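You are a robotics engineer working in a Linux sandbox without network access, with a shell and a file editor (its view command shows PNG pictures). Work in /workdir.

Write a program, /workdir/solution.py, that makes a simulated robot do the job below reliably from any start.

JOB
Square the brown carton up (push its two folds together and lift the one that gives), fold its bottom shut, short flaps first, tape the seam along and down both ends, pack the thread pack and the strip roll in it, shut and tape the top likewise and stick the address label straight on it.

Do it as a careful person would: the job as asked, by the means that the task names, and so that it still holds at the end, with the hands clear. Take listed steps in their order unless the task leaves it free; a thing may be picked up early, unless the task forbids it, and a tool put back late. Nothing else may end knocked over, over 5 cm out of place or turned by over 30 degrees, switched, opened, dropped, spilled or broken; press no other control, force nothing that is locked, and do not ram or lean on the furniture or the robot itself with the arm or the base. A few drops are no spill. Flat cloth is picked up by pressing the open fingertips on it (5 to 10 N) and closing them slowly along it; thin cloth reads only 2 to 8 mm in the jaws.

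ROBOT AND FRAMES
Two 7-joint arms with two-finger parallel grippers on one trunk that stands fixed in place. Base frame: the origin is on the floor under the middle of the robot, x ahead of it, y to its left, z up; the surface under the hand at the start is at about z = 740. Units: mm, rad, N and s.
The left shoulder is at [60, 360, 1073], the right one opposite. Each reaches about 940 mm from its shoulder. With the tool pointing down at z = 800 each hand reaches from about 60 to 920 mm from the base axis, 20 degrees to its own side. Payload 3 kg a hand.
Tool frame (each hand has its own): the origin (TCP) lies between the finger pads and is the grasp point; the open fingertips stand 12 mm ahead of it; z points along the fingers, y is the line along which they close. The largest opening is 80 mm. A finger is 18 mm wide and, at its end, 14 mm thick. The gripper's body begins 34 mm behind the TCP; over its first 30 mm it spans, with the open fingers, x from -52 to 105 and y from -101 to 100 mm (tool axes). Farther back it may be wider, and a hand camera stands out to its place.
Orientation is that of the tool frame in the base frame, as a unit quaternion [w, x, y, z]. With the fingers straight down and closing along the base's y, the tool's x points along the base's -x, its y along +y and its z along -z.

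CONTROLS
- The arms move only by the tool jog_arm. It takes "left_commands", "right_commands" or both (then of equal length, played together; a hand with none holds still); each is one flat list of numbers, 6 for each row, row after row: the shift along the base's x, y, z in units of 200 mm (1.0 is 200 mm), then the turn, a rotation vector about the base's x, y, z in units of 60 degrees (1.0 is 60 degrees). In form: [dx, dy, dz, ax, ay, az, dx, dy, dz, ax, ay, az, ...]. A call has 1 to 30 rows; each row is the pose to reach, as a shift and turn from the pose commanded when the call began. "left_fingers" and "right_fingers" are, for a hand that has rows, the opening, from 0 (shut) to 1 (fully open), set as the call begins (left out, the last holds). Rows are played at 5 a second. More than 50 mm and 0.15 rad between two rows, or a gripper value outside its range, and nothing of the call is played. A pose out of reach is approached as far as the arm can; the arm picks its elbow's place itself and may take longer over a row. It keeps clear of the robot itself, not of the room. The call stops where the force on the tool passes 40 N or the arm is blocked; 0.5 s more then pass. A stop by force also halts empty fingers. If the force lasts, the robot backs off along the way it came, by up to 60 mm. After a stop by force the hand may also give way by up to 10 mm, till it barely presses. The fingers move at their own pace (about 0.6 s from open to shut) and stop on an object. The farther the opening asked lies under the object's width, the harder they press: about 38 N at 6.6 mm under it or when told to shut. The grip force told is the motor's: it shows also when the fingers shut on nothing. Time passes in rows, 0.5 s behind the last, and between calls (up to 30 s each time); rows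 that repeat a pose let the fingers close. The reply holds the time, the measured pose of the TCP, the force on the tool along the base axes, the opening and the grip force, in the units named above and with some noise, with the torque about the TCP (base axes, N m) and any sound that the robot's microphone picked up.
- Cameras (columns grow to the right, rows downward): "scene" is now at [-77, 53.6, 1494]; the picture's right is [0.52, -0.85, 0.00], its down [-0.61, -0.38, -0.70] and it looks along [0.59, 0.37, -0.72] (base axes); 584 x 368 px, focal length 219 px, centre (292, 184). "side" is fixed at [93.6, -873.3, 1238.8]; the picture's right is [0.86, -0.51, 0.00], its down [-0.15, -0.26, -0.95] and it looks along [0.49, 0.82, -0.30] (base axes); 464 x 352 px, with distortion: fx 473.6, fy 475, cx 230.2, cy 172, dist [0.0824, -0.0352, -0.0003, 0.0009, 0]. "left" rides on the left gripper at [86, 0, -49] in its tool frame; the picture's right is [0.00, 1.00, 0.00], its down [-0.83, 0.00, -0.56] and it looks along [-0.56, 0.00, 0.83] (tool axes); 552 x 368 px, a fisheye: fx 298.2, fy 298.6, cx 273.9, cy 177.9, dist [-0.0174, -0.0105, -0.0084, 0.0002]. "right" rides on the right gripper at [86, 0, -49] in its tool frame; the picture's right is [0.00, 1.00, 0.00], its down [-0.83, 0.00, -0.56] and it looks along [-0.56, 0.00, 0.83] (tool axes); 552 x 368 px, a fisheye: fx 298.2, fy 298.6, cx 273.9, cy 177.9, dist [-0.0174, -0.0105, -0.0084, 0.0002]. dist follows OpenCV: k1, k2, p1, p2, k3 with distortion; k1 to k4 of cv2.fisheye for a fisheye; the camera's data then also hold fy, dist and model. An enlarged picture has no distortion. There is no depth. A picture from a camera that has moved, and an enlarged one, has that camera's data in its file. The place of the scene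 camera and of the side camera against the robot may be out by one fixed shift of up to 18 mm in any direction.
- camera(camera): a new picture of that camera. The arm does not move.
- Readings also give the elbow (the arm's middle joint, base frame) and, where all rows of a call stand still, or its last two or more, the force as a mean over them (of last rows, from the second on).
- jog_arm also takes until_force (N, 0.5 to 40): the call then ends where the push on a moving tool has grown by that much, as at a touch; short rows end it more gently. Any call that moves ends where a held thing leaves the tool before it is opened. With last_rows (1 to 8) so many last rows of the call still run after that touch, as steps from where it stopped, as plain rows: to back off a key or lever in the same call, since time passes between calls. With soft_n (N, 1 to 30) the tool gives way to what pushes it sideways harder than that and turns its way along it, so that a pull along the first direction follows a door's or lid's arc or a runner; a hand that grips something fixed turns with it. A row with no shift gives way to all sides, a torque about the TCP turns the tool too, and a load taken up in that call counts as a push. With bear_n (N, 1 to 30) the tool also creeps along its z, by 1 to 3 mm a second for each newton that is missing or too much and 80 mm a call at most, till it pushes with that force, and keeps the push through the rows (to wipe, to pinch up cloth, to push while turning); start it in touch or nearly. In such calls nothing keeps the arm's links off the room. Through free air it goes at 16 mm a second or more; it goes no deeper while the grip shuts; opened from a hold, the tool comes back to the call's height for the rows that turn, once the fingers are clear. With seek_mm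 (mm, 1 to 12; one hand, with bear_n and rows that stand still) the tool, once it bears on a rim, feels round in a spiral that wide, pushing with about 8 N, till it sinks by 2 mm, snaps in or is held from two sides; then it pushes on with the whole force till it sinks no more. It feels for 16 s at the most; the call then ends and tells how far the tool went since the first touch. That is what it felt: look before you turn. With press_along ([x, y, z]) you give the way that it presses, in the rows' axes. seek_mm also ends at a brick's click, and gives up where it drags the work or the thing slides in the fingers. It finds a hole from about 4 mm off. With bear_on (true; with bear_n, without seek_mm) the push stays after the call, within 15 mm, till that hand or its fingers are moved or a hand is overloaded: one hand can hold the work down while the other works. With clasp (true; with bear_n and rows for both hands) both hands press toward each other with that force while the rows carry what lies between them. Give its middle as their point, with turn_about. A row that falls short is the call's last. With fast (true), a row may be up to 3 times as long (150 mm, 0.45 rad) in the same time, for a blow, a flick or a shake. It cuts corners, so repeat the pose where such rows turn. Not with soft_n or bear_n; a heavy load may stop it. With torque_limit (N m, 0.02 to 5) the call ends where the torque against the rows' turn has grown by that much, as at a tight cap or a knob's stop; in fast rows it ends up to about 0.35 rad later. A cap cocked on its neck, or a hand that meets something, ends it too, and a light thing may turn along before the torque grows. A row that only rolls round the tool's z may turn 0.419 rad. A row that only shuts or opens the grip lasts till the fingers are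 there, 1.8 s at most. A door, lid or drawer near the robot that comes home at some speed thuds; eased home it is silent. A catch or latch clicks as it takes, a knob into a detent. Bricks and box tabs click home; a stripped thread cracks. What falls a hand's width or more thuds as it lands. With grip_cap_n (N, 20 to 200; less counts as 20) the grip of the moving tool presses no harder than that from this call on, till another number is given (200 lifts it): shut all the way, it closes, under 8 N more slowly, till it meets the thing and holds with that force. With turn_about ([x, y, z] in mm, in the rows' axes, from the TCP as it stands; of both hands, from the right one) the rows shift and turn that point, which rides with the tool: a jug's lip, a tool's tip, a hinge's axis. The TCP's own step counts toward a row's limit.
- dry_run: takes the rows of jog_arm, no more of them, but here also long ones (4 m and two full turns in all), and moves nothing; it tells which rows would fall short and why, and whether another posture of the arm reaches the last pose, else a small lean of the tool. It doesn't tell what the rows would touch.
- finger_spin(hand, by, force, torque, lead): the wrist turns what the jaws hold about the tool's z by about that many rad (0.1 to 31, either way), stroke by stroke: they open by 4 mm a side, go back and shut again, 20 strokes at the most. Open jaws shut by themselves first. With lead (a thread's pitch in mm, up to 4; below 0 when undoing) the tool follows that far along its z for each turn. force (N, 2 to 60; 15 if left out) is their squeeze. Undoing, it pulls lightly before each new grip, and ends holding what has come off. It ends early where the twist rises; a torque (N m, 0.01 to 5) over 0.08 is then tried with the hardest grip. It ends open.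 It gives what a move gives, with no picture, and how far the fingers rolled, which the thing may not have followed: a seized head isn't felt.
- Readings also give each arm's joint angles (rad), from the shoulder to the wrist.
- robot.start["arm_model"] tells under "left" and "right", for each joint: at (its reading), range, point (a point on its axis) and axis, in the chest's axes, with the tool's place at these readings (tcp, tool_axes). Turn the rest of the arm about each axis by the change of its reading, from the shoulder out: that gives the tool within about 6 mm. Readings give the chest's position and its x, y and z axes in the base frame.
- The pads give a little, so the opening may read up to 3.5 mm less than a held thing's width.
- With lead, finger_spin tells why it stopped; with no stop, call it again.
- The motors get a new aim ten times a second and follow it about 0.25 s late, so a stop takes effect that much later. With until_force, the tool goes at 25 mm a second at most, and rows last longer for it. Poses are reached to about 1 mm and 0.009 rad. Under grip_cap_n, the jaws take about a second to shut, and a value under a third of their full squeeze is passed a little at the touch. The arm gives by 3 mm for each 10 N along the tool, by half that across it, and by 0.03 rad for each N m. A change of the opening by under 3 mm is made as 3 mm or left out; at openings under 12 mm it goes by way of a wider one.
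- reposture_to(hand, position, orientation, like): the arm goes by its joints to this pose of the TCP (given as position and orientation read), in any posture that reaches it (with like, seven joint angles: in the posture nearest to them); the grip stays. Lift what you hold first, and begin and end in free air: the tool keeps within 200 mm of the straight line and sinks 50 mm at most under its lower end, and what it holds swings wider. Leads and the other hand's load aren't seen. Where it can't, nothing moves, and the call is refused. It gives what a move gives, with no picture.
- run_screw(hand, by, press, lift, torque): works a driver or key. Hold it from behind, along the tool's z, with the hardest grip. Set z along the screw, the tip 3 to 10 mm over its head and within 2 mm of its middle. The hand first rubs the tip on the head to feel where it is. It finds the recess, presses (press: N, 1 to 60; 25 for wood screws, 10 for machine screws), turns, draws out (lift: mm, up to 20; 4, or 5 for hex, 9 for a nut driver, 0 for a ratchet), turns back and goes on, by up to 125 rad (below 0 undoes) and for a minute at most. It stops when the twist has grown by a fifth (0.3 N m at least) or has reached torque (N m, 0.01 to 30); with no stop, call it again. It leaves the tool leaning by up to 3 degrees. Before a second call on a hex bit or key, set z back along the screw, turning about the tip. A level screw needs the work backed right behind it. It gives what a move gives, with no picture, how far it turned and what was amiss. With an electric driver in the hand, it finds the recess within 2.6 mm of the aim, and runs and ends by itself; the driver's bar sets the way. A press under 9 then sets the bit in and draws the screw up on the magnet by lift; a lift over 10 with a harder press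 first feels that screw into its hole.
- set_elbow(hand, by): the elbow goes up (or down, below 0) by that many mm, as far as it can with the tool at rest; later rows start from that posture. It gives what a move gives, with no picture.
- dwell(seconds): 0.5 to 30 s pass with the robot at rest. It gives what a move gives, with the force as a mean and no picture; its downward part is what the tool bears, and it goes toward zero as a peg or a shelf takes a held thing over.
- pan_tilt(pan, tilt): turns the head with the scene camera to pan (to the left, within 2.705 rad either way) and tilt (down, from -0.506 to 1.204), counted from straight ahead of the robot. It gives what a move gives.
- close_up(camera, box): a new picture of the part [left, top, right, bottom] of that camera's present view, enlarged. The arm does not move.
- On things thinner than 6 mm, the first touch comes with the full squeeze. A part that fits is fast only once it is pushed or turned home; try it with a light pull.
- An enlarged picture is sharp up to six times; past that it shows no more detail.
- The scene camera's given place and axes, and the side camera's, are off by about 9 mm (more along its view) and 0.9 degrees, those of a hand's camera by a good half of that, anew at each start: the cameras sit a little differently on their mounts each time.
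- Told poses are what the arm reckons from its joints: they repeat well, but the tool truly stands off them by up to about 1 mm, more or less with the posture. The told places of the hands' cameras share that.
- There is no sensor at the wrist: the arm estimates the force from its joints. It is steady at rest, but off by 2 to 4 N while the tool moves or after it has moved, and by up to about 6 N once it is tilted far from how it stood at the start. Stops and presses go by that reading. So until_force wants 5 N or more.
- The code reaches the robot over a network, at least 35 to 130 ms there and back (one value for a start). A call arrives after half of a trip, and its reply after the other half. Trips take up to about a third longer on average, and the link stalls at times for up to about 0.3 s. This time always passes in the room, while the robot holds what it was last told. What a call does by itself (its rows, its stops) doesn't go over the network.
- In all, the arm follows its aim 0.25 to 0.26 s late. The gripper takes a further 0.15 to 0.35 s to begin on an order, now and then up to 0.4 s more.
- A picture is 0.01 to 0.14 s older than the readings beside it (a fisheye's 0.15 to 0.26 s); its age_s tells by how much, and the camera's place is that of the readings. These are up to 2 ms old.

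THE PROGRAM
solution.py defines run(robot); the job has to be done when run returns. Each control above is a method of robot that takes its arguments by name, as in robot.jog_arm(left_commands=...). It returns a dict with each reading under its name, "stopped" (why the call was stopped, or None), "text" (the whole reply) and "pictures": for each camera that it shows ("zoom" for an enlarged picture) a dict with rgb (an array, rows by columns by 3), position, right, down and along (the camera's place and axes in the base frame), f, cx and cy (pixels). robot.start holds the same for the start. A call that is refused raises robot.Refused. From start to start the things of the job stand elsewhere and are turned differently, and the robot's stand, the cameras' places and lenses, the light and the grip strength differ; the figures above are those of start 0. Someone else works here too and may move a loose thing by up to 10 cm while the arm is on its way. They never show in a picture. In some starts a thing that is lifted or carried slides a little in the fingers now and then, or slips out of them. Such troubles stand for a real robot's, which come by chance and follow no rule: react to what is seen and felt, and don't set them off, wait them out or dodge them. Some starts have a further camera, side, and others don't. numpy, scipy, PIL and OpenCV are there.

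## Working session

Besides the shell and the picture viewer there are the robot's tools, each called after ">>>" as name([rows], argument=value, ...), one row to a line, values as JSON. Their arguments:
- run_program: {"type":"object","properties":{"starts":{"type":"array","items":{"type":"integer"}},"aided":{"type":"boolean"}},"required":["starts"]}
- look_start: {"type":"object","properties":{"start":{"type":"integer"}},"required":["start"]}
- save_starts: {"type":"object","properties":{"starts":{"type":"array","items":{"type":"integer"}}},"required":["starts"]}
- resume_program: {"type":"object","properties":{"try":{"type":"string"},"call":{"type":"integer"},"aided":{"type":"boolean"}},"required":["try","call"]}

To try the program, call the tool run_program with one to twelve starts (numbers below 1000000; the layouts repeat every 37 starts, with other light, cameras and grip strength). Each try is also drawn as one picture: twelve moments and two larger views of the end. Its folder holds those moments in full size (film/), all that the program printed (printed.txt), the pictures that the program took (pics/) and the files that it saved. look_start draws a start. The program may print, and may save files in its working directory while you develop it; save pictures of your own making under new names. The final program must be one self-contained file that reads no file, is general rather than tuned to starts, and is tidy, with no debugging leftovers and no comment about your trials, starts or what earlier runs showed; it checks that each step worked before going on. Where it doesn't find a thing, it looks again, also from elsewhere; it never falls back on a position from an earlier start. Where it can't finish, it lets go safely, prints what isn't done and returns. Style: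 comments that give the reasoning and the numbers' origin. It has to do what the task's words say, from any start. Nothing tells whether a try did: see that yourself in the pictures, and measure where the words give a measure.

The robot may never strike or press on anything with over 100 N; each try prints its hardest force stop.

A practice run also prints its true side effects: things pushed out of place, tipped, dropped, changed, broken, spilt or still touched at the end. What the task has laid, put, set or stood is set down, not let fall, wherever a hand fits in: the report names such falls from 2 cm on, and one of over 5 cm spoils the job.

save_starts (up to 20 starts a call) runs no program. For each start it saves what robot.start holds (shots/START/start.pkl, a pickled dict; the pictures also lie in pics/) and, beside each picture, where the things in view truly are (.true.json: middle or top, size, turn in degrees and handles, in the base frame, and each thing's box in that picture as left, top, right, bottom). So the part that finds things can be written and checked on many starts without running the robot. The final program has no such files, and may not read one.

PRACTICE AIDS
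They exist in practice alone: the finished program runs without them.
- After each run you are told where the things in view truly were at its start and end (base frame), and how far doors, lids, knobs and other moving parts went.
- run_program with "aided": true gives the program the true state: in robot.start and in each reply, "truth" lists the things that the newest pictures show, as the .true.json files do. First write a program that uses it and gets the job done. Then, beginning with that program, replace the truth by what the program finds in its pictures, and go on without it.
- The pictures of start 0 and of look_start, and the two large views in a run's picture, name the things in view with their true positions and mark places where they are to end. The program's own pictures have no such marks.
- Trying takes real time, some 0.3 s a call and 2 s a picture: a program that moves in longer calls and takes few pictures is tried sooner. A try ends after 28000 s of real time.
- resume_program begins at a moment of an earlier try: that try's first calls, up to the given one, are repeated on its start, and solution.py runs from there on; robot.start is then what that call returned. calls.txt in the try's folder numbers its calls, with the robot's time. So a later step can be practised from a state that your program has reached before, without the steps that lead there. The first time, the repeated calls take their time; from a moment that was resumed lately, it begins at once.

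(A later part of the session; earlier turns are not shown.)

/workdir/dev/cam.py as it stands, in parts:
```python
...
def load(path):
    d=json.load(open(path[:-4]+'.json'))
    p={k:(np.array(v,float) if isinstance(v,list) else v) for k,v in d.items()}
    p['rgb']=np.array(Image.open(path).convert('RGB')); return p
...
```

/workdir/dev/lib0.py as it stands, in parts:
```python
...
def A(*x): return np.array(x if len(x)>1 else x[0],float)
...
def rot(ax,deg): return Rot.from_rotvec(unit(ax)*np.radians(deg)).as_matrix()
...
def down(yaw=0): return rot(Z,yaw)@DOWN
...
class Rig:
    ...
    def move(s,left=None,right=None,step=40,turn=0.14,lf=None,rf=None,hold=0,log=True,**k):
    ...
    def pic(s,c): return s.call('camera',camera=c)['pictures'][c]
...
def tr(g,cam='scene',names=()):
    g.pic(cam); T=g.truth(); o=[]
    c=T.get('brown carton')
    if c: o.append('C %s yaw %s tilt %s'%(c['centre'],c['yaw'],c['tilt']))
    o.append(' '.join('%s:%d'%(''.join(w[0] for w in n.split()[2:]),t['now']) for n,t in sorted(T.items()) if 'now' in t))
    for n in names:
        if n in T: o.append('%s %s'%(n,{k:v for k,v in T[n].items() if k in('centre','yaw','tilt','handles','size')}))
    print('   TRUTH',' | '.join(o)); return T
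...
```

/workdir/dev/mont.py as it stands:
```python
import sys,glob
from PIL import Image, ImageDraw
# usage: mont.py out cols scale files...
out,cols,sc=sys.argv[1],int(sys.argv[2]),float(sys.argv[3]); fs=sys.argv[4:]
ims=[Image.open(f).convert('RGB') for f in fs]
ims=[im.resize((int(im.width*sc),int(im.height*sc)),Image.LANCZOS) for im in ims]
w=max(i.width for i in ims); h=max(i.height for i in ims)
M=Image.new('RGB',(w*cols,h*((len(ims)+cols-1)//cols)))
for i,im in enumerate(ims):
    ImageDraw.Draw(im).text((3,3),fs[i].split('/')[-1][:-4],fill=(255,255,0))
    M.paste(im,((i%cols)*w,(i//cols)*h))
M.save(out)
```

```bash
cd /workdir; cat > dev/layouts.py <<'E'
import json,glob,numpy as np,cv2
def things(s):
    T={}
    for f in glob.glob(f'/workdir/shots/{s}/pics/*.true.json'):
        for t in json.load(open(f))['things']: T[t['name']]=t
    return T
if __name__=='__main__':
    S=0.2; W,H=240,190
    M=np.full((H*7,W*6,3),255,np.uint8)
    for s in range(37):
        T=things(s); im=np.full((H,W,3),235,np.uint8)
        px=lambda p:(int((600-p[1])*S),int((1120-p[0])*S))
        for x in(400,600,800): cv2.line(im,px((x,600)),px((x,-600)),(210,210,210))
        for y in(-200,0,200): cv2.line(im,px((200,y)),px((1100,y)),(210,210,210))
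        def rect(c,yaw,a0,a1,b0,b1,col):
            r=np.radians(yaw); u=np.array([np.cos(r),np.sin(r)]); v=np.array([-u[1],u[0]]); c=np.array(c[:2])
            cv2.fillPoly(im,[np.array([px(c+a*u+b*v) for a,b in((a0,b0),(a1,b0),(a1,b1),(a0,b1))])],col)
        t=T['brown carton']; rect(t['centre'],t['yaw'],-100,240,-115,115,(90,130,170)); rect(t['centre'],t['yaw'],-100,40,-115,-45,(60,90,130))
        for n,col in(('thread pack',(160,40,140)),('strip roll',(0,120,255))):
            if n in T: t=T[n]; a,b=t['size'][:2]; rect(t['centre'],t['yaw'],-a/2,a/2,-b/2,b/2,col)
        if 'label feeder' in T: t=T['label feeder']; a,b=t['size'][:2]; rect(t['centre'],t['yaw'],-a/2,a/2,-b/2,b/2,(90,50,20))
        if 'address label' in T: t=T['address label']; a,b=t['size'][:2]; rect(t['centre'],t['yaw'],-a/2,a/2,-b/2,b/2,(255,255,255))
        if 'carton leaflet' in T: t=T['carton leaflet']; a,b=t['size'][:2]; rect(t['centre'],t['yaw'],-a/2,a/2,-b/2,b/2,(150,150,150))
        if 'red tape gun' in T:
            t=T['red tape gun']; rect(t['centre'],t['yaw'],-153,-20,-27,-5,(0,0,200)); rect(t['centre'],t['yaw'],-20,153,-62,62,(0,80,200))
        cv2.putText(im,str(s),(3,14),0,.5,(0,0,0)); cv2.rectangle(im,(0,0),(W-1,H-1),(0,0,0))
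        M[s//6*H:s//6*H+H,s%6*W:s%6*W+W]=im
    cv2.imwrite('/workdir/dev/m.png',M)
E
python dev/layouts.py
```

```text
Traceback (most recent call last):
  File "/workdir/dev/layouts.py", line 18, in <module>
    t=T['brown carton']; rect(t['centre'],t['yaw'],-100,240,-115,115,(90,130,170)); rect(t['centre'],t['yaw'],-100,40,-115,-45,(60,90,130))
      ~^^^^^^^^^^^^^^^^
KeyError: 'brown carton'
```

View /workdir/dev/m.png

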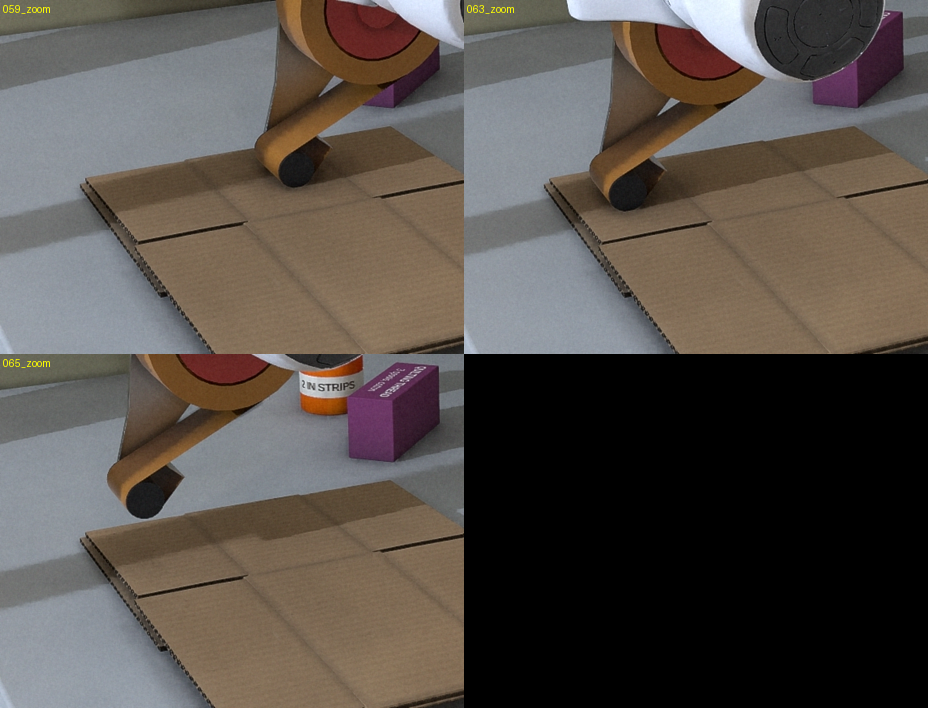

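```bash
cd /workdir; python - <<'E'
import re
s=open('dev/layouts.py').read()
s=s.replace("        t=T['brown carton']; rect(t['centre'],t['yaw'],-100,240,-115,115,(90,130,170)); rect(t['centre'],t['yaw'],-100,40,-115,-45,(60,90,130))",
"""        if 'brown carton' in T:
            t=T['brown carton']; rect(t['centre'],t['yaw'],-100,240,-115,115,(90,130,170)); rect(t['centre'],t['yaw'],-100,40,-115,-45,(60,90,130))
        else: print(s,list(T))""")
open('dev/layouts.py','w').write(s)
E
python dev/layouts.py
```

```text
4 ['thread pack', 'brown carton inside', 'strip roll', 'address label', 'brown carton back wall', 'brown carton back top flap', 'brown carton back bottom flap', 'brown carton right bottom flap', 'brown carton front top flap', 'brown carton left wall', 'brown carton left top flap', 'brown carton front bottom flap', 'red tape gun', 'brown carton left bottom flap']
7 ['thread pack', 'brown carton inside', 'strip roll', 'address label', 'brown carton back top flap', 'brown carton back wall', 'brown carton front top flap', 'brown carton right top flap', 'brown carton left top flap', 'brown carton right wall', 'brown carton left wall', 'brown carton back bottom flap', 'brown carton right bottom flap', 'brown carton front bottom flap', 'brown carton left bottom flap', 'red tape gun']
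9 ['thread pack', 'brown carton inside', 'strip roll', 'address label', 'carton leaflet', 'brown carton left bottom flap', 'brown carton back top flap', 'brown carton front bottom flap', 'brown carton front top flap', 'brown carton left top flap', 'red tape gun', 'brown carton left wall', 'brown carton back wall', 'brown carton back bottom flap']
12 ['thread pack', 'brown carton inside', 'strip roll', 'address label', 'brown carton right bottom flap', 'brown carton back bottom flap', 'brown carton left bottom flap', 'brown carton back wall', 'brown carton front bottom flap', 'brown carton left wall', 'brown carton back top flap']
13 ['thread pack', 'brown carton inside', 'strip roll', 'address label', 'brown carton back bottom flap', 'brown carton back wall', 'brown carton right bottom flap', 'brown carton right wall', 'brown carton front bottom flap', 'brown carton left bottom flap', 'brown carton left wall', 'brown carton back top flap', 'brown carton right top flap', 'brown carton front top flap', 'brown carton left top flap', 'red tape gun']
16 ['thread pack', 'brown carton inside', 'strip roll', 'address label', 'brown carton back wall', 'brown carton back bottom flap', 'brown carton right bottom flap', 'brown carton back top flap', 'brown carton front bottom flap', 'brown carton left wall', 'brown carton left bottom flap', 'brown carton front top flap', 'brown carton left top flap', 'red tape gun', 'carton leaflet']
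17 ['thread pack', 'brown carton inside', 'strip roll', 'address label', 'brown carton back top flap', 'brown carton right top flap', 'brown carton back wall', 'brown carton front top flap', 'brown carton left top flap', 'brown carton right wall', 'brown carton left wall', 'red tape gun', 'brown carton back bottom flap', 'brown carton right bottom flap', 'brown carton left bottom flap', 'brown carton front bottom flap']
20 ['thread pack', 'brown carton inside', 'strip roll', 'address label', 'brown carton left top flap', 'brown carton front top flap', 'brown carton left wall', 'brown carton back top flap', 'brown carton right top flap', 'brown carton back wall', 'brown carton left bottom flap', 'brown carton front bottom flap', 'red tape gun', 'brown carton right wall', 'brown carton back bottom flap', 'label feeder']
25 ['thread pack', 'brown carton inside', 'strip roll', 'address label', 'brown carton back wall', 'brown carton back top flap', 'brown carton front top flap', 'brown carton left wall', 'brown carton left top flap', 'brown carton right wall', 'brown carton right top flap', 'brown carton back bottom flap', 'brown carton front bottom flap', 'brown carton left bottom flap', 'brown carton right bottom flap', 'carton leaflet']
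26 ['thread pack', 'brown carton inside', 'strip roll', 'address label', 'brown carton back top flap', 'brown carton back wall', 'brown carton right top flap', 'brown carton right wall', 'brown carton front top flap', 'brown carton back bottom flap', 'brown carton left top flap', 'brown carton right bottom flap', 'brown carton left wall', 'brown carton front bottom flap', 'brown carton left bottom flap', 'label feeder']
31 ['thread pack', 'brown carton inside', 'strip roll', 'address label', 'brown carton right wall', 'brown carton back wall', 'brown carton right top flap', 'brown carton right bottom flap', 'brown carton back top flap', 'brown carton back bottom flap', 'brown carton front top flap', 'brown carton front bottom flap', 'brown carton left wall', 'brown carton left top flap', 'brown carton left bottom flap']
```

View /workdir/dev/m.png

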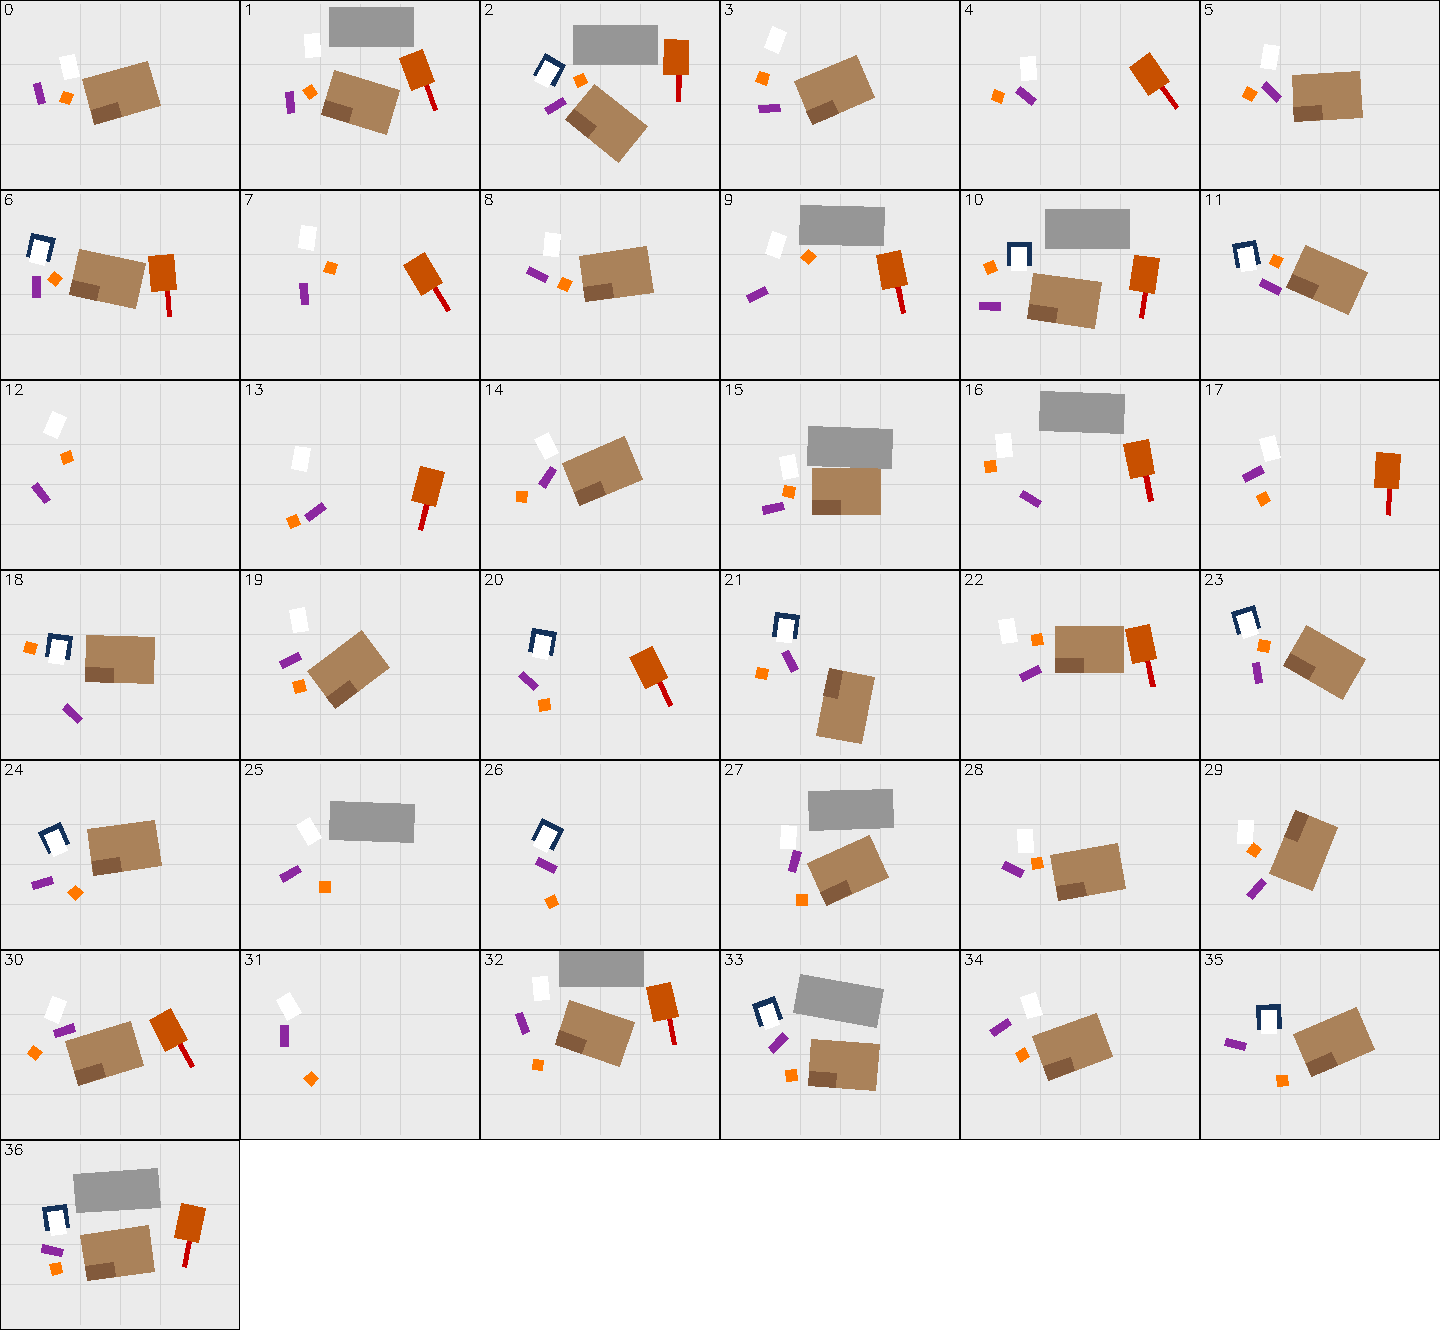

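```bash
cd /workdir; cat > solution.py <<'E'
import sys,time; sys.path.insert(0,'/workdir/dev')
from lib0 import *
def run(robot):
    g=Rig(robot); c2=A(498,-30,0); zt=752.5
    RL=down(-90); RR=down(90)
    g.cmd['left']=(c2+168.5*Y+Z*zt,RL); g.cmd['right']=(c2-168.5*Y+Z*(zt+15),RR)
    Y0=lambda a:c2[1]+170-140*(1-np.cos(np.radians(min(a,90))))
    def W(a,s,h): return A(c2[0],Y0(a)-s,743.5+h)
    def L(a,pre):
        r=np.radians(a); s=min(-9-3.5*np.sin(r), (54*np.cos(r)-3.5)/np.sin(r)-52)
        return W(a,s+pre,9),RL
    def P(a,pre):
        r=np.radians(a); k=140-np.interp(a,[60,90],[0,12])
        tipc=A(200+k*np.cos(r)+3.5*np.sin(r),k*np.sin(r)-3.5*np.cos(r))
        return W(a,tipc[0]+9-pre,tipc[1]+np.interp(a,[60,90],[4,12])),RR
    pre=lambda a:np.interp(a,[8,14,22,45,90],[9,6.5,3.5,2,1.5])
    a0=8
    for a1 in (22,45,70,90):
        aa=np.linspace(a0,a1,9)[1:]
        g.move(right=[P(a,pre(a)) for a in aa],left=[L(a,pre(a)) for a in aa],hold=2); a0=a1
        tr(g)
    p=g.cmd['right'][0].copy(); p[2]=857
    g.move(right=(p,None),step=6,log=False); p[2]=848
    g.move(right=(p,None),step=3,hold=2); tr(g); g.pic('side')
    pl=g.cmd['left'][0]
    g.move(left=[(pl+A(0,20,5),None),(pl+A(0,25,170),None),(W(90,40,170),None)],step=40); tr(g)
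    g.move(left=(W(90,40,143.5+12-4),None),step=4,hold=2); tr(g); g.pic('side')
    g.move(right=[(p+A(0,-8,10),None),(p+A(0,-10,65),None),(W(90,180,165),None)],step=20); tr(g)
    def T(a,pre): r=np.radians(a); return W(90,180+140*np.cos(r),140*np.sin(r)+3.5+12-pre),RR
    g.move(right=T(90,4),step=4,hold=2)
    g.move(left=[(W(90,30,190),None),((500,330,1000),None)]); tr(g)
    a0=90
    for a1 in(120,145,165):
        g.move(right=[T(a,np.interp(a,[100,125],[4,1])) for a in np.arange(a0+5,a1+1,5)],step=13,hold=1); tr(g); a0=a1
    g.pic('side')
    g.move(right=[T(a,np.interp(a,[100,125],[-1,1])) for a in np.arange(160,89,-5)]+[T(90,-30)],step=13,hold=1); tr(g); g.pic('side')
E
```

```text
(no output)
```

>>> resume_program(try="011_start5", call=16, aided=true)

```text
start 5: the program ran to its end; ended at 58 s after 32 calls; force stops 3, the hardest at 42 N; side effects: none; picture: runs/020_start5/film.png
truly, at the start (base frame, mm): brown carton middle [635.0, 34.0, 742.0], turned -87.0 degrees; thread pack middle [660.0, 242.0, 765.0], turned -135.0 degrees; brown carton inside top [595.0, 32.0, 813.0], turned -87.0 degrees; strip roll middle [649.0, 352.0, 765.0], turned -31.0 degrees; address label middle [835.0, 250.0, 815.0], turned -98.0 degrees; brown carton back wall middle [643.0, -106.0, 751.0], turned to 178.0 degrees (shut 90.0, open 0.0); brown carton right wall middle [644.0, -136.0, 744.0], turned to 2.0 degrees (shut 90.0, open 0.0); brown carton back bottom flap middle [562.0, -111.0, 751.0], turned to 0.0 degrees (shut 90.0, open 0.0); brown carton back top flap middle [724.0, -101.0, 751.0], turned to 0.0 degrees (shut 90.0, open 0.0); brown carton right bottom flap middle [567.0, -140.0, 744.0], turned to -0.0 degrees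 (shut 90.0, open 0.0); brown carton right top flap middle [722.0, -132.0, 744.0], turned to -0.0 degrees (shut 90.0, open 0.0); brown carton front bottom flap middle [554.0, 29.0, 742.0], turned to 0.0 degrees (shut 90.0, open 0.0); brown carton front top flap middle [716.0, 38.0, 742.0], turned to 0.0 degrees (shut 90.0, open 0.0); brown carton left wall middle [633.0, 64.0, 748.0], turned to 2.0 degrees (shut 90.0, open 0.0); brown carton left bottom flap middle [556.0, 59.0, 748.0], turned to 0.0 degrees (shut 90.0, open 0.0); brown carton left top flap middle [710.0, 68.0, 748.0], turned to 0.0 degrees (shut 90.0, open 0.0)
truly, at the end (base frame, mm): brown carton middle [509.0, 22.0, 742.0], turned -96.0 degrees; thread pack middle [660.0, 242.0, 765.0], turned -135.0 degrees; brown carton inside top [469.0, 26.0, 813.0], turned -96.0 degrees; strip roll middle [649.0, 352.0, 765.0], turned -31.0 degrees; address label middle [835.0, 250.0, 815.0], turned -98.0 degrees; brown carton back wall middle [495.0, -112.0, 784.0], turned to 164.0 degrees (shut 90.0, open 0.0); brown carton right wall middle [492.0, -145.0, 761.0], turned to 16.0 degrees (shut 90.0, open 0.0); brown carton back top flap middle [576.0, -120.0, 784.0], turned to 0.0 degrees (shut 90.0, open 0.0); brown carton back bottom flap middle [414.0, -104.0, 784.0], turned to 0.2 degrees (shut 90.0, open 0.0); brown carton right top flap middle [569.0, -153.0, 762.0], turned to 1.0 degrees (shut 90.0, open 0.0); brown carton right bottom flap middle [415.0, -137.0, 762.0], turned to 0.8 degrees (shut 90.0, open 0.0); brown carton front top flap middle [590.0, 13.0, 742.0], turned to 0.2 degrees (shut 90.0, open 0.0); brown carton left wall middle [512.0, 55.0, 765.0], turned to 16.0 degrees (shut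 90.0, open 0.0); brown carton front bottom flap middle [428.0, 30.0, 742.0], turned to 0.5 degrees (shut 90.0, open 0.0); brown carton left top flap middle [589.0, 47.0, 765.0], turned to 0.1 degrees (shut 90.0, open 0.0); brown carton left bottom flap middle [435.0, 62.0, 765.0], turned to 0.5 degrees (shut 90.0, open 0.0)
truly, parts that move: brown carton back wall turns from 90 (shut) to 0 (open) degrees: 178 at the start, 101.4 to 178 on the way, 164 at the end; brown carton right wall turns from 90 (shut) to 0 (open) degrees: 2 at the start, 2 to 78.6 on the way, 16 at the end; brown carton back bottom flap turns from 90 (shut) to 0 (open) degrees: 0 at the start, 0 to 0.2 on the way, 0.2 at the end; brown carton back top flap turns from 90 (shut) to 0 (open) degrees: 0 at the start, 0 to 0 on the way, 0 at the end; brown carton right bottom flap turns from 90 (shut) to 0 (open) degrees: -0 at the start, -0 to 2.2 on the way, 0.8 at the end; brown carton right top flap turns from 90 (shut) to 0 (open) degrees: -0 at the start, -0 to 4.1 on the way, 1 at the end; brown carton front bottom flap turns from 90 (shut) to 0 (open) degrees: 0 at the start, 0 to 0.5 on the way, 0.5 at the end; brown carton front top flap turns from 90 (shut) to 0 (open) degrees: 0 at the start, 0 to 0.2 on the way, 0.2 at the end
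ped in row 2 (left hand): the force on the tool passed its limit at 40 N (the readings are from after the stop)
   TRUTH C [499.0, 2.0, 743.0] yaw -91.0 tilt 1 | bbf:0 btf:0 bw:138 fbf:0 ftf:0 lbf:0 ltf:0 lw:41 rbf:0 rtf:0 rw:41
#7 30.5 l [503.   62.  760.8] err [5.  8.  8.3] F [-1.4 29.1 20.9] op 80.0 ey 275.0 
#7 30.5 r [ 498.8 -217.   884.3] err [ 0.8 -6.   0.8] F [  1.  -20.1   4.6] op 80.0 ey -337.2 
   TRUTH C [501.0, -70.0, 742.0] yaw -92.0 tilt 0 | bbf:0 btf:0 bw:104 fbf:0 ftf:0 lbf:0 ltf:0 lw:75 rbf:0 rtf:1 rw:75
#10 35.4 r [ 498.3 -211.1  849.9] err [ 0.3 -0.1  1.9] F [ 0.9 -9.4  6.1] op 80.0 ey -338.0 
   TRUTH C [503.0, -71.0, 742.0] yaw -92.0 tilt 0 | bbf:0 btf:0 bw:101 fbf:0 ftf:0 lbf:0 ltf:0 lw:78 rbf:2 rtf:4 rw:78
#13 38.2 l [499.  -40.5 913.3] err [ 1.  -0.5 -0.2] F [ 0.8  0.7 -0.6] op 80.0 ey 276.0 
   TRUTH C [503.0, -6.0, 746.0] yaw -91.0 tilt 3 | bbf:0 btf:0 bw:134 fbf:0 ftf:0 lbf:0 ltf:0 lw:45 rbf:1 rtf:1 rw:45
#15 40.4 l [498.6 -40.  894.4] err [ 0.6 -0.  -0.6] F [0.4 0.5 0.8] op 80.0 ey 273.0 
   TRUTH C [502.0, -5.0, 746.0] yaw -91.0 tilt 3 | bbf:0 btf:0 bw:134 fbf:0 ftf:0 lbf:0 ltf:0 lw:45 rbf:1 rtf:1 rw:45
#18 42.7 r [ 497.3 -177.1  909.2] err [-0.7  2.9  0.7] F [ 0.4 -1.   1.3] op 80.0 ey -329.1 
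   TRUTH C [502.0, -3.0, 742.0] yaw -91.0 tilt 0 | bbf:0 btf:0 bw:148 fbf:0 ftf:0 lbf:0 ltf:0 lw:31 rbf:1 rtf:1 rw:31
#20 44.6 r [ 497.5 -177.5  896. ] err [-0.5  2.5  1. ] F [ 0.7 -0.2  0.9] op 80.0 ey -330.2 
#21 47.5 l [ 500.1  330.4 1000. ] err [0.1 0.4 0. ] F [ 0.6 -1.6 -0.1] op 80.0 ey 345.9 
   TRUTH C [502.0, -3.0, 742.0] yaw -91.0 tilt 0 | bbf:0 btf:0 bw:148 fbf:0 ftf:0 lbf:0 ltf:0 lw:31 rbf:1 rtf:1 rw:31
#23 49.6 r [ 497.3 -107.9  879.6] err [-0.7  2.1  1. ] F [ 0.3 -2.   1.8] op 80.0 ey -315.0 
   TRUTH C [502.0, -3.0, 742.0] yaw -91.0 tilt 0 | bbf:0 btf:0 bw:148 fbf:0 ftf:0 lbf:0 ltf:0 lw:31 rbf:1 rtf:1 rw:31
#25 51.6 r [497.5 -62.5 839. ] err [-0.5  2.8  0.7] F [ 0.4 -0.7  1.2] op 80.0 ey -295.9 
   TRUTH C [502.0, -3.0, 742.0] yaw -91.0 tilt 0 | bbf:0 btf:0 bw:148 fbf:0 ftf:0 lbf:0 ltf:0 lw:31 rbf:1 rtf:1 rw:31
#27 53.3 r [497.2 -42.3 794.5] err [-0.8  2.5  0.3] F [ 0.3 -0.9  2.2] op 80.0 ey -277.1 
   TRUTH C [509.0, 22.0, 742.0] yaw -96.0 tilt 0 | bbf:0 btf:0 bw:165 fbf:0 ftf:0 lbf:0 ltf:0 lw:14 rbf:0 rtf:1 rw:14
#30 58.0 r [ 497.  -177.6  930. ] err [-1.   2.4  1. ] F [ 0.  -1.  -0.2] op 80.0 ey -328.1 
   TRUTH C [509.0, 22.0, 742.0] yaw -96.0 tilt 0 | bbf:0 btf:0 bw:164 fbf:0 ftf:0 lbf:0 ltf:0 lw:16 rbf:0 rtf:1 rw:16
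```

```bash
cd /workdir; head -8 runs/020_start5/printed.txt | cut -c1-220; python dev/mont.py dev/m.png 3 1 runs/020_start5/pics/*scene.png | head; ls runs/020_start5/pics | head -20; python dev/mont.py dev/m.png 2 1 $(ls runs/020_start5/pics/*scene.png | head -5) $(ls runs/020_start5/pics/*side.png | head -1)
```

```text
#1 24.2 l [498.6 140.1 752.8] err [0.6 3.5 0.3] F [ 0.6 10.7 -0.2] op 80.0 ey 295.0 
#1 24.2 r [ 497.9 -209.9  796.7] err [-0.1 -3.1  0. ] F [ 0.6 -8.7  0.9] op 80.0 ey -335.3 
   TRUTH C [498.0, 31.0, 743.0] yaw -91.0 tilt 1 | bbf:0 btf:0 bw:161 fbf:0 ftf:0 lbf:0 ltf:0 lw:18 rbf:0 rtf:0 rw:18
#3 26.6 l [498.1 117.7 752.7] err [0. 0. 0.] F [0.2 2.9 1.2] op 80.0 ey 285.0 
#3 26.6 r [ 498.2 -211.4  836.7] err [0. 0. 0.] F [ 1.3 -3.5  1.6] op 80.0 ey -338.0 stopped in row 8 (left hand): the force on the tool passed its limit at 40 N (the readings are from after the stop)
   TRUTH C [499.0, 8.0, 743.0] yaw -91.0 tilt 1 | bbf:0 btf:0 bw:142 fbf:0 ftf:0 lbf:0 ltf:0 lw:37 rbf:0 rtf:0 rw:37
#5 27.7 l [498.3 112.  752.6] err [0. 0. 0.] F [-1.   3.1  0.6] op 80.0 ey 281.9 
#5 27.7 r [ 498.3 -211.1  844.1] err [0. 0. 0.] F [ 0.7 -3.1  2.1] op 80.0 ey -338.1 stopped in row 2 (left hand): the force on the tool passed its limit at 40 N (the readings are from after the stop)
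024_scene.json
024_scene.png
026_scene.json
026_scene.png
028_scene.json
028_scene.png
030_scene.json
030_scene.png
033_scene.json
033_scene.png
034_side.json
034_side.png
036_scene.json
036_scene.png
038_scene.json
038_scene.png
039_side.json
039_side.png
041_scene.json
041_scene.png
```

View /workdir/dev/m.png

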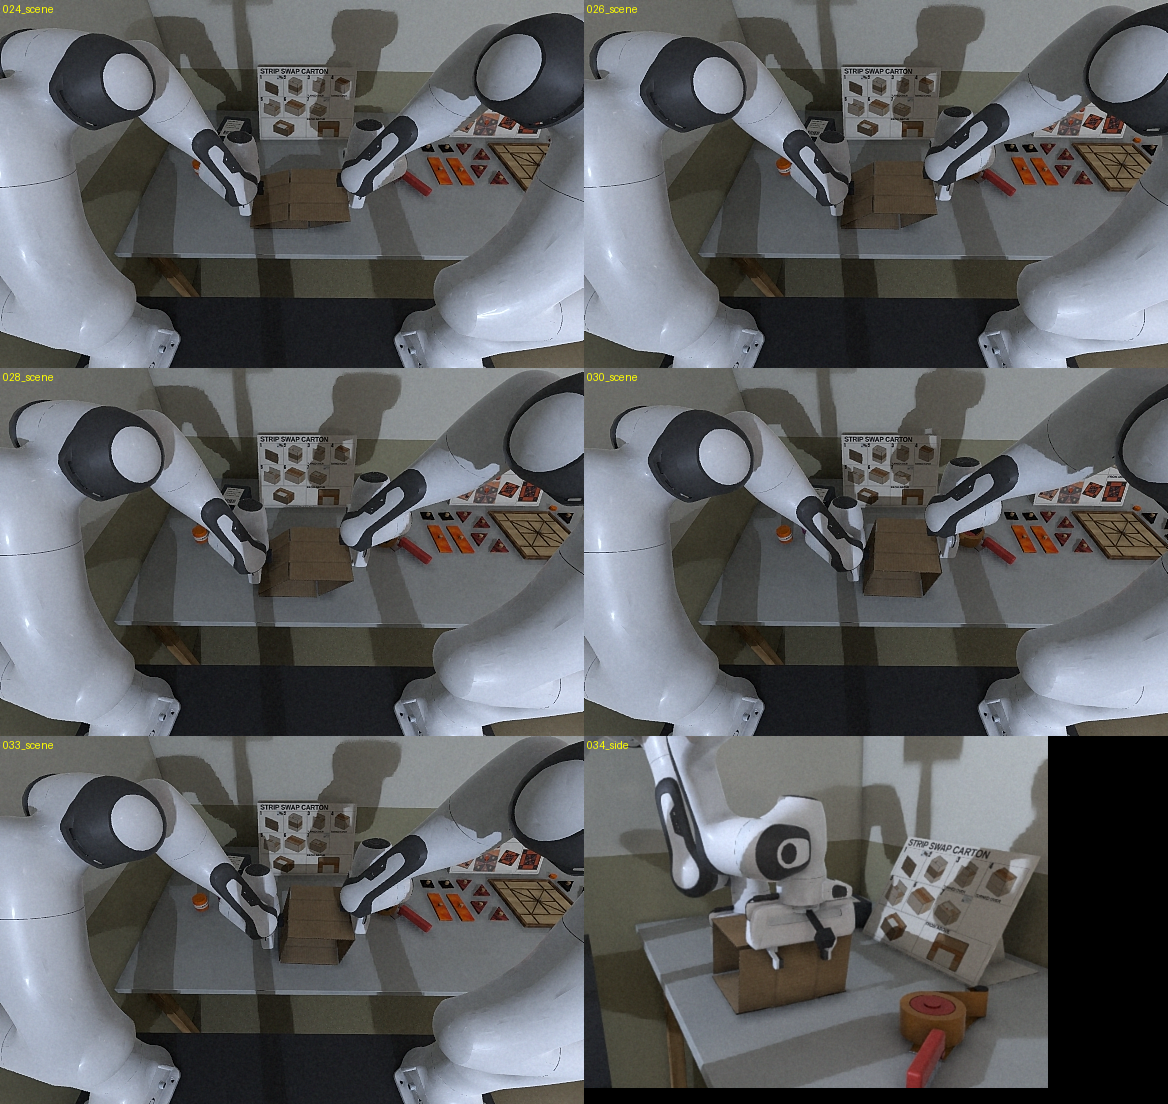

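```bash
cd /workdir; cat > solution.py <<'E'
import sys,time; sys.path.insert(0,'/workdir/dev')
from lib0 import *
def run(robot):
    g=Rig(robot); c2=A(498,-30,0); zt=752.5
    RL=down(-90); RR=down(90)
    g.cmd['left']=(c2+168.5*Y+Z*zt,RL); g.cmd['right']=(c2-168.5*Y+Z*(zt+15),RR)
    Y0=lambda a:c2[1]+170-140*(1-np.cos(np.radians(min(a,90))))
    def W(a,s,h): return A(c2[0],Y0(a)-s,743.5+h)
    def L(a,pre):
        t=np.radians(np.interp(a,[15,45],[0,25])); r=np.radians(a)
        zz=A(np.sin(t),-np.cos(t)); mx=A(np.cos(t),np.sin(t))
        h=-2.5+12*np.cos(t)+9*np.sin(t)
        tip=A(0,h)+9*mx+12*zz
        s=-tip[0]-3.5*np.sin(r)+ (0 if tip[1]>0 else -np.tan(t)*tip[1])
        n=A(-np.sin(r),np.cos(r))
        for pt in (A(0,h)+52*mx-34*zz,A(0,h)+52*mx-80*zz):
            s=min(s,(n@pt-3.5)/np.sin(r))
        return W(a,s+pre,h),rot(X,-np.degrees(t))@down(-90)
    def P(a,pre):
        r=np.radians(a); k=140-np.interp(a,[60,90],[0,12])
        tipc=A(200+k*np.cos(r)+3.5*np.sin(r),k*np.sin(r)-3.5*np.cos(r))
        return W(a,tipc[0]+9-pre,tipc[1]+np.interp(a,[60,90],[4,12])),RR
    pre=lambda a:np.interp(a,[8,14,22,45,90],[9,6.5,3.5,2,2.5])
    a0=8
    for a1 in (22,45,70,92):
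        aa=np.linspace(a0,a1,9)[1:]
        if g.move(right=[P(a,pre(a)) for a in aa],left=[L(a,pre(a)) for a in aa],hold=2): return
        a0=a1
        tr(g)
    p=g.cmd['right'][0].copy(); p[2]=858
    g.move(right=(p,None),step=6,log=False); p[2]=849
    g.move(right=(p,None),step=3,hold=2); tr(g); g.pic('side')
    pl=g.cmd['left'][0]
    g.move(left=[(pl+A(0,20,5),None),(pl+A(0,40,170),None),((500,250,1000),RL)],step=40); tr(g)
    def N(a,pre):
        r=np.radians(a); h=140*np.sin(r)+3.5-46-pre
        k=(h+3.5*np.cos(r))/np.sin(r) if a<=125 else 84-(a-125)*0.1
        h=k*np.sin(r)-3.5*np.cos(r)
        return W(90,200+k*np.cos(r)+3.5*np.sin(r)+9,h+12),RR
    a0=90
    for a1 in(110,125,145,165):
        if g.move(right=[N(a,np.interp(a,[100,125],[4,1])) for a in np.arange(a0+5,a1+1,5)],step=8,hold=1): return
        tr(g); a0=a1
    g.pic('side')
    g.move(right=[N(a,np.interp(a,[100,125],[-1,0])) for a in np.arange(160,99,-5)],step=10,hold=1); tr(g)
    g.move(right=(g.cmd['right'][0]+A(0,-40,40),None),step=10); tr(g); g.pic('side')
E
```

```text
(no output)
```

>>> resume_program(try="011_start5", call=16, aided=true)

```text
start 5: the program ran to its end; ended at 29 s after 5 calls; force stops 1, the hardest at 40 N; side effects: swap carton right is still touched; swap carton back is still touched; swap carton left is still touched; picture: runs/021_start5/film.png
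truly, at the start (base frame, mm): brown carton middle [635.0, 34.0, 742.0], turned -87.0 degrees; thread pack middle [660.0, 242.0, 765.0], turned -135.0 degrees; brown carton inside top [595.0, 32.0, 813.0], turned -87.0 degrees; strip roll middle [649.0, 352.0, 765.0], turned -31.0 degrees; address label middle [835.0, 250.0, 815.0], turned -98.0 degrees; brown carton back wall middle [643.0, -106.0, 751.0], turned to 178.0 degrees (shut 90.0, open 0.0); brown carton right wall middle [644.0, -136.0, 744.0], turned to 2.0 degrees (shut 90.0, open 0.0); brown carton back bottom flap middle [562.0, -111.0, 751.0], turned to 0.0 degrees (shut 90.0, open 0.0); brown carton back top flap middle [724.0, -101.0, 751.0], turned to 0.0 degrees (shut 90.0, open 0.0); brown carton right bottom flap middle [567.0, -140.0, 744.0], turned to -0.0 degrees (shut 90.0, open 0.0); brown carton right top flap middle [722.0, -132.0, 744.0], turned to -0.0 degrees (shut 90.0, open 0.0); brown carton front bottom flap middle [554.0, 29.0, 742.0], turned to 0.0 degrees (shut 90.0, open 0.0); brown carton front top flap middle [716.0, 38.0, 742.0], turned to 0.0 degrees (shut 90.0, open 0.0); brown carton left wall middle [633.0, 64.0, 748.0], turned to 2.0 degrees (shut 90.0, open 0.0); brown carton left bottom flap middle [556.0, 59.0, 748.0], turned to 0.0 degrees (shut 90.0, open 0.0); brown carton left top flap middle [710.0, 68.0, 748.0], turned to 0.0 degrees (shut 90.0, open 0.0)
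truly, at the end (base frame, mm): brown carton middle [500.0, 12.0, 745.0], turned -89.0 degrees; thread pack middle [660.0, 242.0, 765.0], turned -135.0 degrees; brown carton inside top [459.0, 13.0, 816.0], turned -89.0 degrees; strip roll middle [649.0, 352.0, 765.0], turned -31.0 degrees; address label middle [835.0, 250.0, 815.0], turned -98.0 degrees; brown carton left wall middle [499.0, 56.0, 788.0], turned to 34.4 degrees (shut 90.0, open 0.0); brown carton right wall middle [501.0, -146.0, 787.0], turned to 34.4 degrees (shut 90.0, open 0.0); brown carton left bottom flap middle [421.0, 55.0, 786.0], turned to 0.3 degrees (shut 90.0, open 0.0); brown carton left top flap middle [576.0, 57.0, 789.0], turned to 0.1 degrees (shut 90.0, open 0.0); brown carton back wall middle [500.0, -102.0, 829.0], turned to 145.6 degrees (shut 90.0, open 0.0); brown carton right bottom flap middle [423.0, -147.0, 785.0], turned to -0.0 degrees (shut 90.0, open 0.0); brown carton right top flap middle [578.0, -145.0, 788.0], turned to -0.0 degrees (shut 90.0, open 0.0); brown carton back bottom flap middle [418.0, -103.0, 828.0], turned to 0.2 degrees (shut 90.0, open 0.0); brown carton back top flap middle [581.0, -101.0, 831.0], turned to 0.0 degrees (shut 90.0, open 0.0); brown carton front bottom flap middle [419.0, 12.0, 744.0], turned to 0.7 degrees (shut 90.0, open 0.0); brown carton front top flap middle [581.0, 13.0, 747.0], turned to 0.2 degrees (shut 90.0, open 0.0)
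truly, parts that move: brown carton back wall turns from 90 (shut) to 0 (open) degrees: 178 at the start, 145.6 to 178 on the way, 145.6 at the end; brown carton right wall turns from 90 (shut) to 0 (open) degrees: 2 at the start, 2 to 34.4 on the way, 34.4 at the end; brown carton back bottom flap turns from 90 (shut) to 0 (open) degrees: 0 at the start, 0 to 0.2 on the way, 0.2 at the end; brown carton back top flap turns from 90 (shut) to 0 (open) degrees: 0 at the start, 0 to 0 on the way, 0 at the end; brown carton right bottom flap turns from 90 (shut) to 0 (open) degrees: -0 at the start, -0 to -0 on the way, -0 at the end; brown carton right top flap turns from 90 (shut) to 0 (open) degrees: -0 at the start, -0 to -0 on the way, -0 at the end; brown carton front bottom flap turns from 90 (shut) to 0 (open) degrees: 0 at the start, 0 to 0.7 on the way, 0.7 at the end; brown carton front top flap turns from 90 (shut) to 0 (open) degrees: 0 at the start, 0 to 0.2 on the way, 0.2 at the end
#1 24.2 l [498.9 140.8 753.6] err [ 0.9  3.1 -0.3] F [-0.7  9.2 -1.8] op 80.0 ey 317.0 
#1 24.2 r [ 497.8 -209.8  796.5] err [-0.2 -3.  -0.2] F [ 0.6 -8.   0.6] op 80.0 ey -335.3 
   TRUTH C [500.0, 31.0, 743.0] yaw -90.0 tilt 0 | bbf:0 btf:0 bw:159 fbf:0 ftf:0 lbf:0 ltf:0 lw:20 rbf:0 rtf:0 rw:20
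  elbow [273.1, 278.9, 1308.2] [0.279, 0.518, 0.227, 2.374, 0.752, 0.183, -1.831] left hand out of reach, approached as far as the arm can: row 1
#5 29.1 l [497.7 124.9 755. ] err [0. 0. 0.] F [-0.1  1.5 -0.3] op 80.0 ey 295.9 
#5 29.1 r [ 498.3 -211.8  832.6] err [0. 0. 0.] F [ 0.2 -2.5  2.3] op 80.0 ey -338.0 stopped in row 4 (left hand): the force on the tool passed its limit at 40 N (the readings are from after the stop)
```

```bash
cd /workdir; python - <<'E'
s=open('solution.py').read()
s=s.replace("def W(a,s,h): return A(c2[0],Y0(a)-s,743.5+h)","def W(a,s,h): return A(c2[0],Y0(a)-s,743.5+h+np.interp(a,[8,16,70,90],[0,6,6,0]))")
s=s.replace("h=-2.5+12*np.cos(t)+9*np.sin(t)","h=-2.5+12*np.cos(t)+9*np.sin(t)+np.interp(a,[70,90],[0,6])")
open('solution.py','w').write(s)
E
```

```text
(no output)
```

>>> resume_program(try="011_start5", call=16, aided=true)

```text
start 5: the program ran to its end; ended at 56 s after 30 calls; force stops 2, the hardest at 62 N; side effects: none; picture: runs/022_start5/film.png
truly, at the start (base frame, mm): brown carton middle [635.0, 34.0, 742.0], turned -87.0 degrees; thread pack middle [660.0, 242.0, 765.0], turned -135.0 degrees; brown carton inside top [595.0, 32.0, 813.0], turned -87.0 degrees; strip roll middle [649.0, 352.0, 765.0], turned -31.0 degrees; address label middle [835.0, 250.0, 815.0], turned -98.0 degrees; brown carton back wall middle [643.0, -106.0, 751.0], turned to 178.0 degrees (shut 90.0, open 0.0); brown carton right wall middle [644.0, -136.0, 744.0], turned to 2.0 degrees (shut 90.0, open 0.0); brown carton back bottom flap middle [562.0, -111.0, 751.0], turned to 0.0 degrees (shut 90.0, open 0.0); brown carton back top flap middle [724.0, -101.0, 751.0], turned to 0.0 degrees (shut 90.0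, open 0.0); brown carton right bottom flap middle [567.0, -140.0, 744.0], turned to -0.0 degrees (shut 90.0, open 0.0); brown carton right top flap middle [722.0, -132.0, 744.0], turned to -0.0 degrees (shut 90.0, open 0.0); brown carton front bottom flap middle [554.0, 29.0, 742.0], turned to 0.0 degrees (shut 90.0, open 0.0); brown carton front top flap middle [716.0, 38.0, 742.0], turned to 0.0 degrees (shut 90.0, open 0.0); brown carton left wall middle [633.0, 64.0, 748.0], turned to 2.0 degrees (shut 90.0, open 0.0); brown carton left bottom flap middle [556.0, 59.0, 748.0], turned to 0.0 degrees (shut 90.0, open 0.0); brown carton left top flap middle [710.0, 68.0, 748.0], turned to 0.0 degrees (shut 90.0, open 0.0)
truly, at the end (base frame, mm): brown carton middle [544.0, 44.0, 742.0], turned -104.0 degrees; thread pack middle [660.0, 242.0, 765.0], turned -135.0 degrees; brown carton inside top [506.0, 53.0, 813.0], turned -104.0 degrees; strip roll middle [649.0, 352.0, 765.0], turned -31.0 degrees; address label middle [835.0, 250.0, 815.0], turned -98.0 degrees; brown carton right wall middle [504.0, -120.0, 759.0], turned to 13.8 degrees (shut 90.0, open 0.0); brown carton right top flap middle [580.0, -138.0, 759.0], turned to 0.7 degrees (shut 90.0, open 0.0); brown carton back wall middle [512.0, -89.0, 779.0], turned to 166.2 degrees (shut 90.0, open 0.0); brown carton back top flap middle [591.0, -108.0, 779.0], turned to 0.0 degrees (shut 90.0, open 0.0); brown carton right bottom flap middle [429.0, -102.0, 759.0], turned to 0.1 degrees (shut 90.0, open 0.0); brown carton back bottom flap middle [433.0, -69.0, 779.0], turned to 0.2 degrees (shut 90.0, open 0.0); red tape gun middle [636.0, -409.0, 769.0], turned 35.0 degrees; brown carton left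 bottom flap middle [476.0, 93.0, 762.0], turned to 0.3 degrees (shut 90.0, open 0.0); brown carton left wall middle [552.0, 75.0, 762.0], turned to 13.8 degrees (shut 90.0, open 0.0); brown carton front bottom flap middle [465.0, 63.0, 742.0], turned to 0.3 degrees (shut 90.0, open 0.0); brown carton front top flap middle [623.0, 24.0, 742.0], turned to 0.3 degrees (shut 90.0, open 0.0)
truly, parts that move: brown carton back wall turns from 90 (shut) to 0 (open) degrees: 178 at the start, 94.4 to 178 on the way, 166.2 at the end; brown carton right wall turns from 90 (shut) to 0 (open) degrees: 2 at the start, 2 to 85.6 on the way, 13.8 at the end; brown carton back bottom flap turns from 90 (shut) to 0 (open) degrees: 0 at the start, 0 to 0.2 on the way, 0.2 at the end; brown carton back top flap turns from 90 (shut) to 0 (open) degrees: 0 at the start, 0 to 0 on the way, 0 at the end; brown carton right bottom flap turns from 90 (shut) to 0 (open) degrees: -0 at the start, -0 to 0.1 on the way, 0.1 at the end; brown carton right top flap turns from 90 (shut) to 0 (open) degrees: -0 at the start, -0 to 1.5 on the way, 0.7 at the end; brown carton front bottom flap turns from 90 (shut) to 0 (open) degrees: 0 at the start, 0 to 0.3 on the way, 0.3 at the end; brown carton front top flap turns from 90 (shut) to 0 (open) degrees: 0 at the start, 0 to 0.4 on the way, 0.3 at the end
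.0 ey -337.8 
   TRUTH C [499.0, 0.0, 749.0] yaw -90.0 tilt 2 | bbf:0 btf:0 bw:133 fbf:0 ftf:0 lbf:0 ltf:0 lw:46 rbf:0 rtf:0 rw:46
#7 32.3 l [498.1  62.3 761.8] err [0.1 0.2 0.1] F [-0.6  2.1 -1.2] op 80.0 ey 279.9 
#7 32.3 r [ 497.9 -209.6  883.7] err [-0.1 -1.   0.9] F [-1.5 -3.   1.3] op 80.0 ey -336.0 
   TRUTH C [500.0, -52.0, 749.0] yaw -90.0 tilt 3 | bbf:0 btf:0 bw:106 fbf:0 ftf:0 lbf:0 ltf:0 lw:73 rbf:0 rtf:0 rw:73
#9 35.0 l [499.8  40.2 761.9] err [1.8 4.  0.2] F [-0.9 11.3 -0.5] op 80.0 ey 273.1 
#9 35.0 r [ 499.3 -208.5  887.7] err [ 1.3 -3.   4.2] F [  2.2 -10.5   9. ] op 80.0 ey -335.0 
   TRUTH C [500.0, -79.0, 742.0] yaw -90.0 tilt 0 | bbf:0 btf:0 bw:97 fbf:0 ftf:0 lbf:0 ltf:0 lw:83 rbf:0 rtf:0 rw:83
#12 39.0 r [ 500.7 -205.6  870.9] err [0. 0. 0.] F [ 0.3 -3.5  1.7] op 80.0 ey -338.0 stopped in row 7 (right hand): the force on the tool passed its limit at 62 N (the readings are from after the stop)
   TRUTH C [501.0, -83.0, 742.0] yaw -90.0 tilt 0 | bbf:0 btf:0 bw:94 fbf:0 ftf:0 lbf:0 ltf:0 lw:85 rbf:0 rtf:1 rw:85
#15 42.1 l [ 502.1  255.  1000.5] err [2.1 5.  0.5] F [ 0.7 -0.8  1. ] op 80.0 ey 343.0 
   TRUTH C [503.0, -7.0, 742.0] yaw -90.0 tilt 0 | bbf:0 btf:0 bw:142 fbf:0 ftf:0 lbf:0 lw:37 rbf:0 rtf:1 rw:37
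#17 44.6 r [ 497.7 -180.8  841.8] err [-0.3  0.5  0. ] F [ 0.5 -1.4  2. ] op 80.0 ey -329.9 
   TRUTH C [503.0, -5.0, 742.0] yaw -90.0 tilt 0 | bbf:0 btf:0 bw:144 fbf:0 ftf:0 lbf:0 ltf:0 lw:35 rbf:0 rtf:1 rw:35
#19 46.2 r [ 497.4 -162.7  826.3] err [-0.6  0.7 -0.4] F [ 0.4 -0.7  1.3] op 80.0 ey -323.1 
   TRUTH C [515.0, 12.0, 742.0] yaw -94.0 tilt 0 | bbf:0 btf:0 bw:151 fbf:0 ftf:0 lbf:0 ltf:0 lw:28 rbf:0 rtf:1 rw:28
#21 47.9 r [ 498.3 -143.   805.9] err [0.3 0.8 0.5] F [ 0.5 -1.4  0.7] op 80.0 ey -313.0 
   TRUTH C [535.0, 31.0, 742.0] yaw -101.0 tilt 0 | bbf:0 btf:0 bw:160 fbf:0 ftf:0 lbf:0 ltf:0 lw:19 rbf:0 rtf:1 rw:19
#23 49.7 r [ 497.8 -132.1  779.2] err [-0.2  0.5 -0.4] F [ 1.5 -1.8  2.1] op 80.0 ey -302.9 
   TRUTH C [544.0, 43.0, 746.0] yaw -104.0 tilt 2 | bbf:0 btf:0 bw:170 fbf:0 ftf:0 lbf:0 ltf:0 lw:9 rbf:0 rtf:0 rw:9
#26 53.3 r [ 497.4 -194.7  851.6] err [-0.6  0.9 -0.3] F [-0.7 -0.5  1.5] op 80.0 ey -334.0 
   TRUTH C [544.0, 44.0, 742.0] yaw -104.0 tilt 0 | bbf:0 btf:0 bw:166 fbf:0 ftf:0 lbf:0 lw:13 rbf:0 rtf:0 rw:13
#28 55.3 r [ 497.5 -234.8  892.4] err [-0.5  0.8  0.5] F [ 1.4 -0.1  0.3] op 80.0 ey -338.9 
   TRUTH C [544.0, 44.0, 742.0] yaw -104.0 tilt 0 | bbf:0 btf:0 bw:166 fbf:0 ftf:0 lbf:0 lw:13 rbf:0 rtf:0 rw:13
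```

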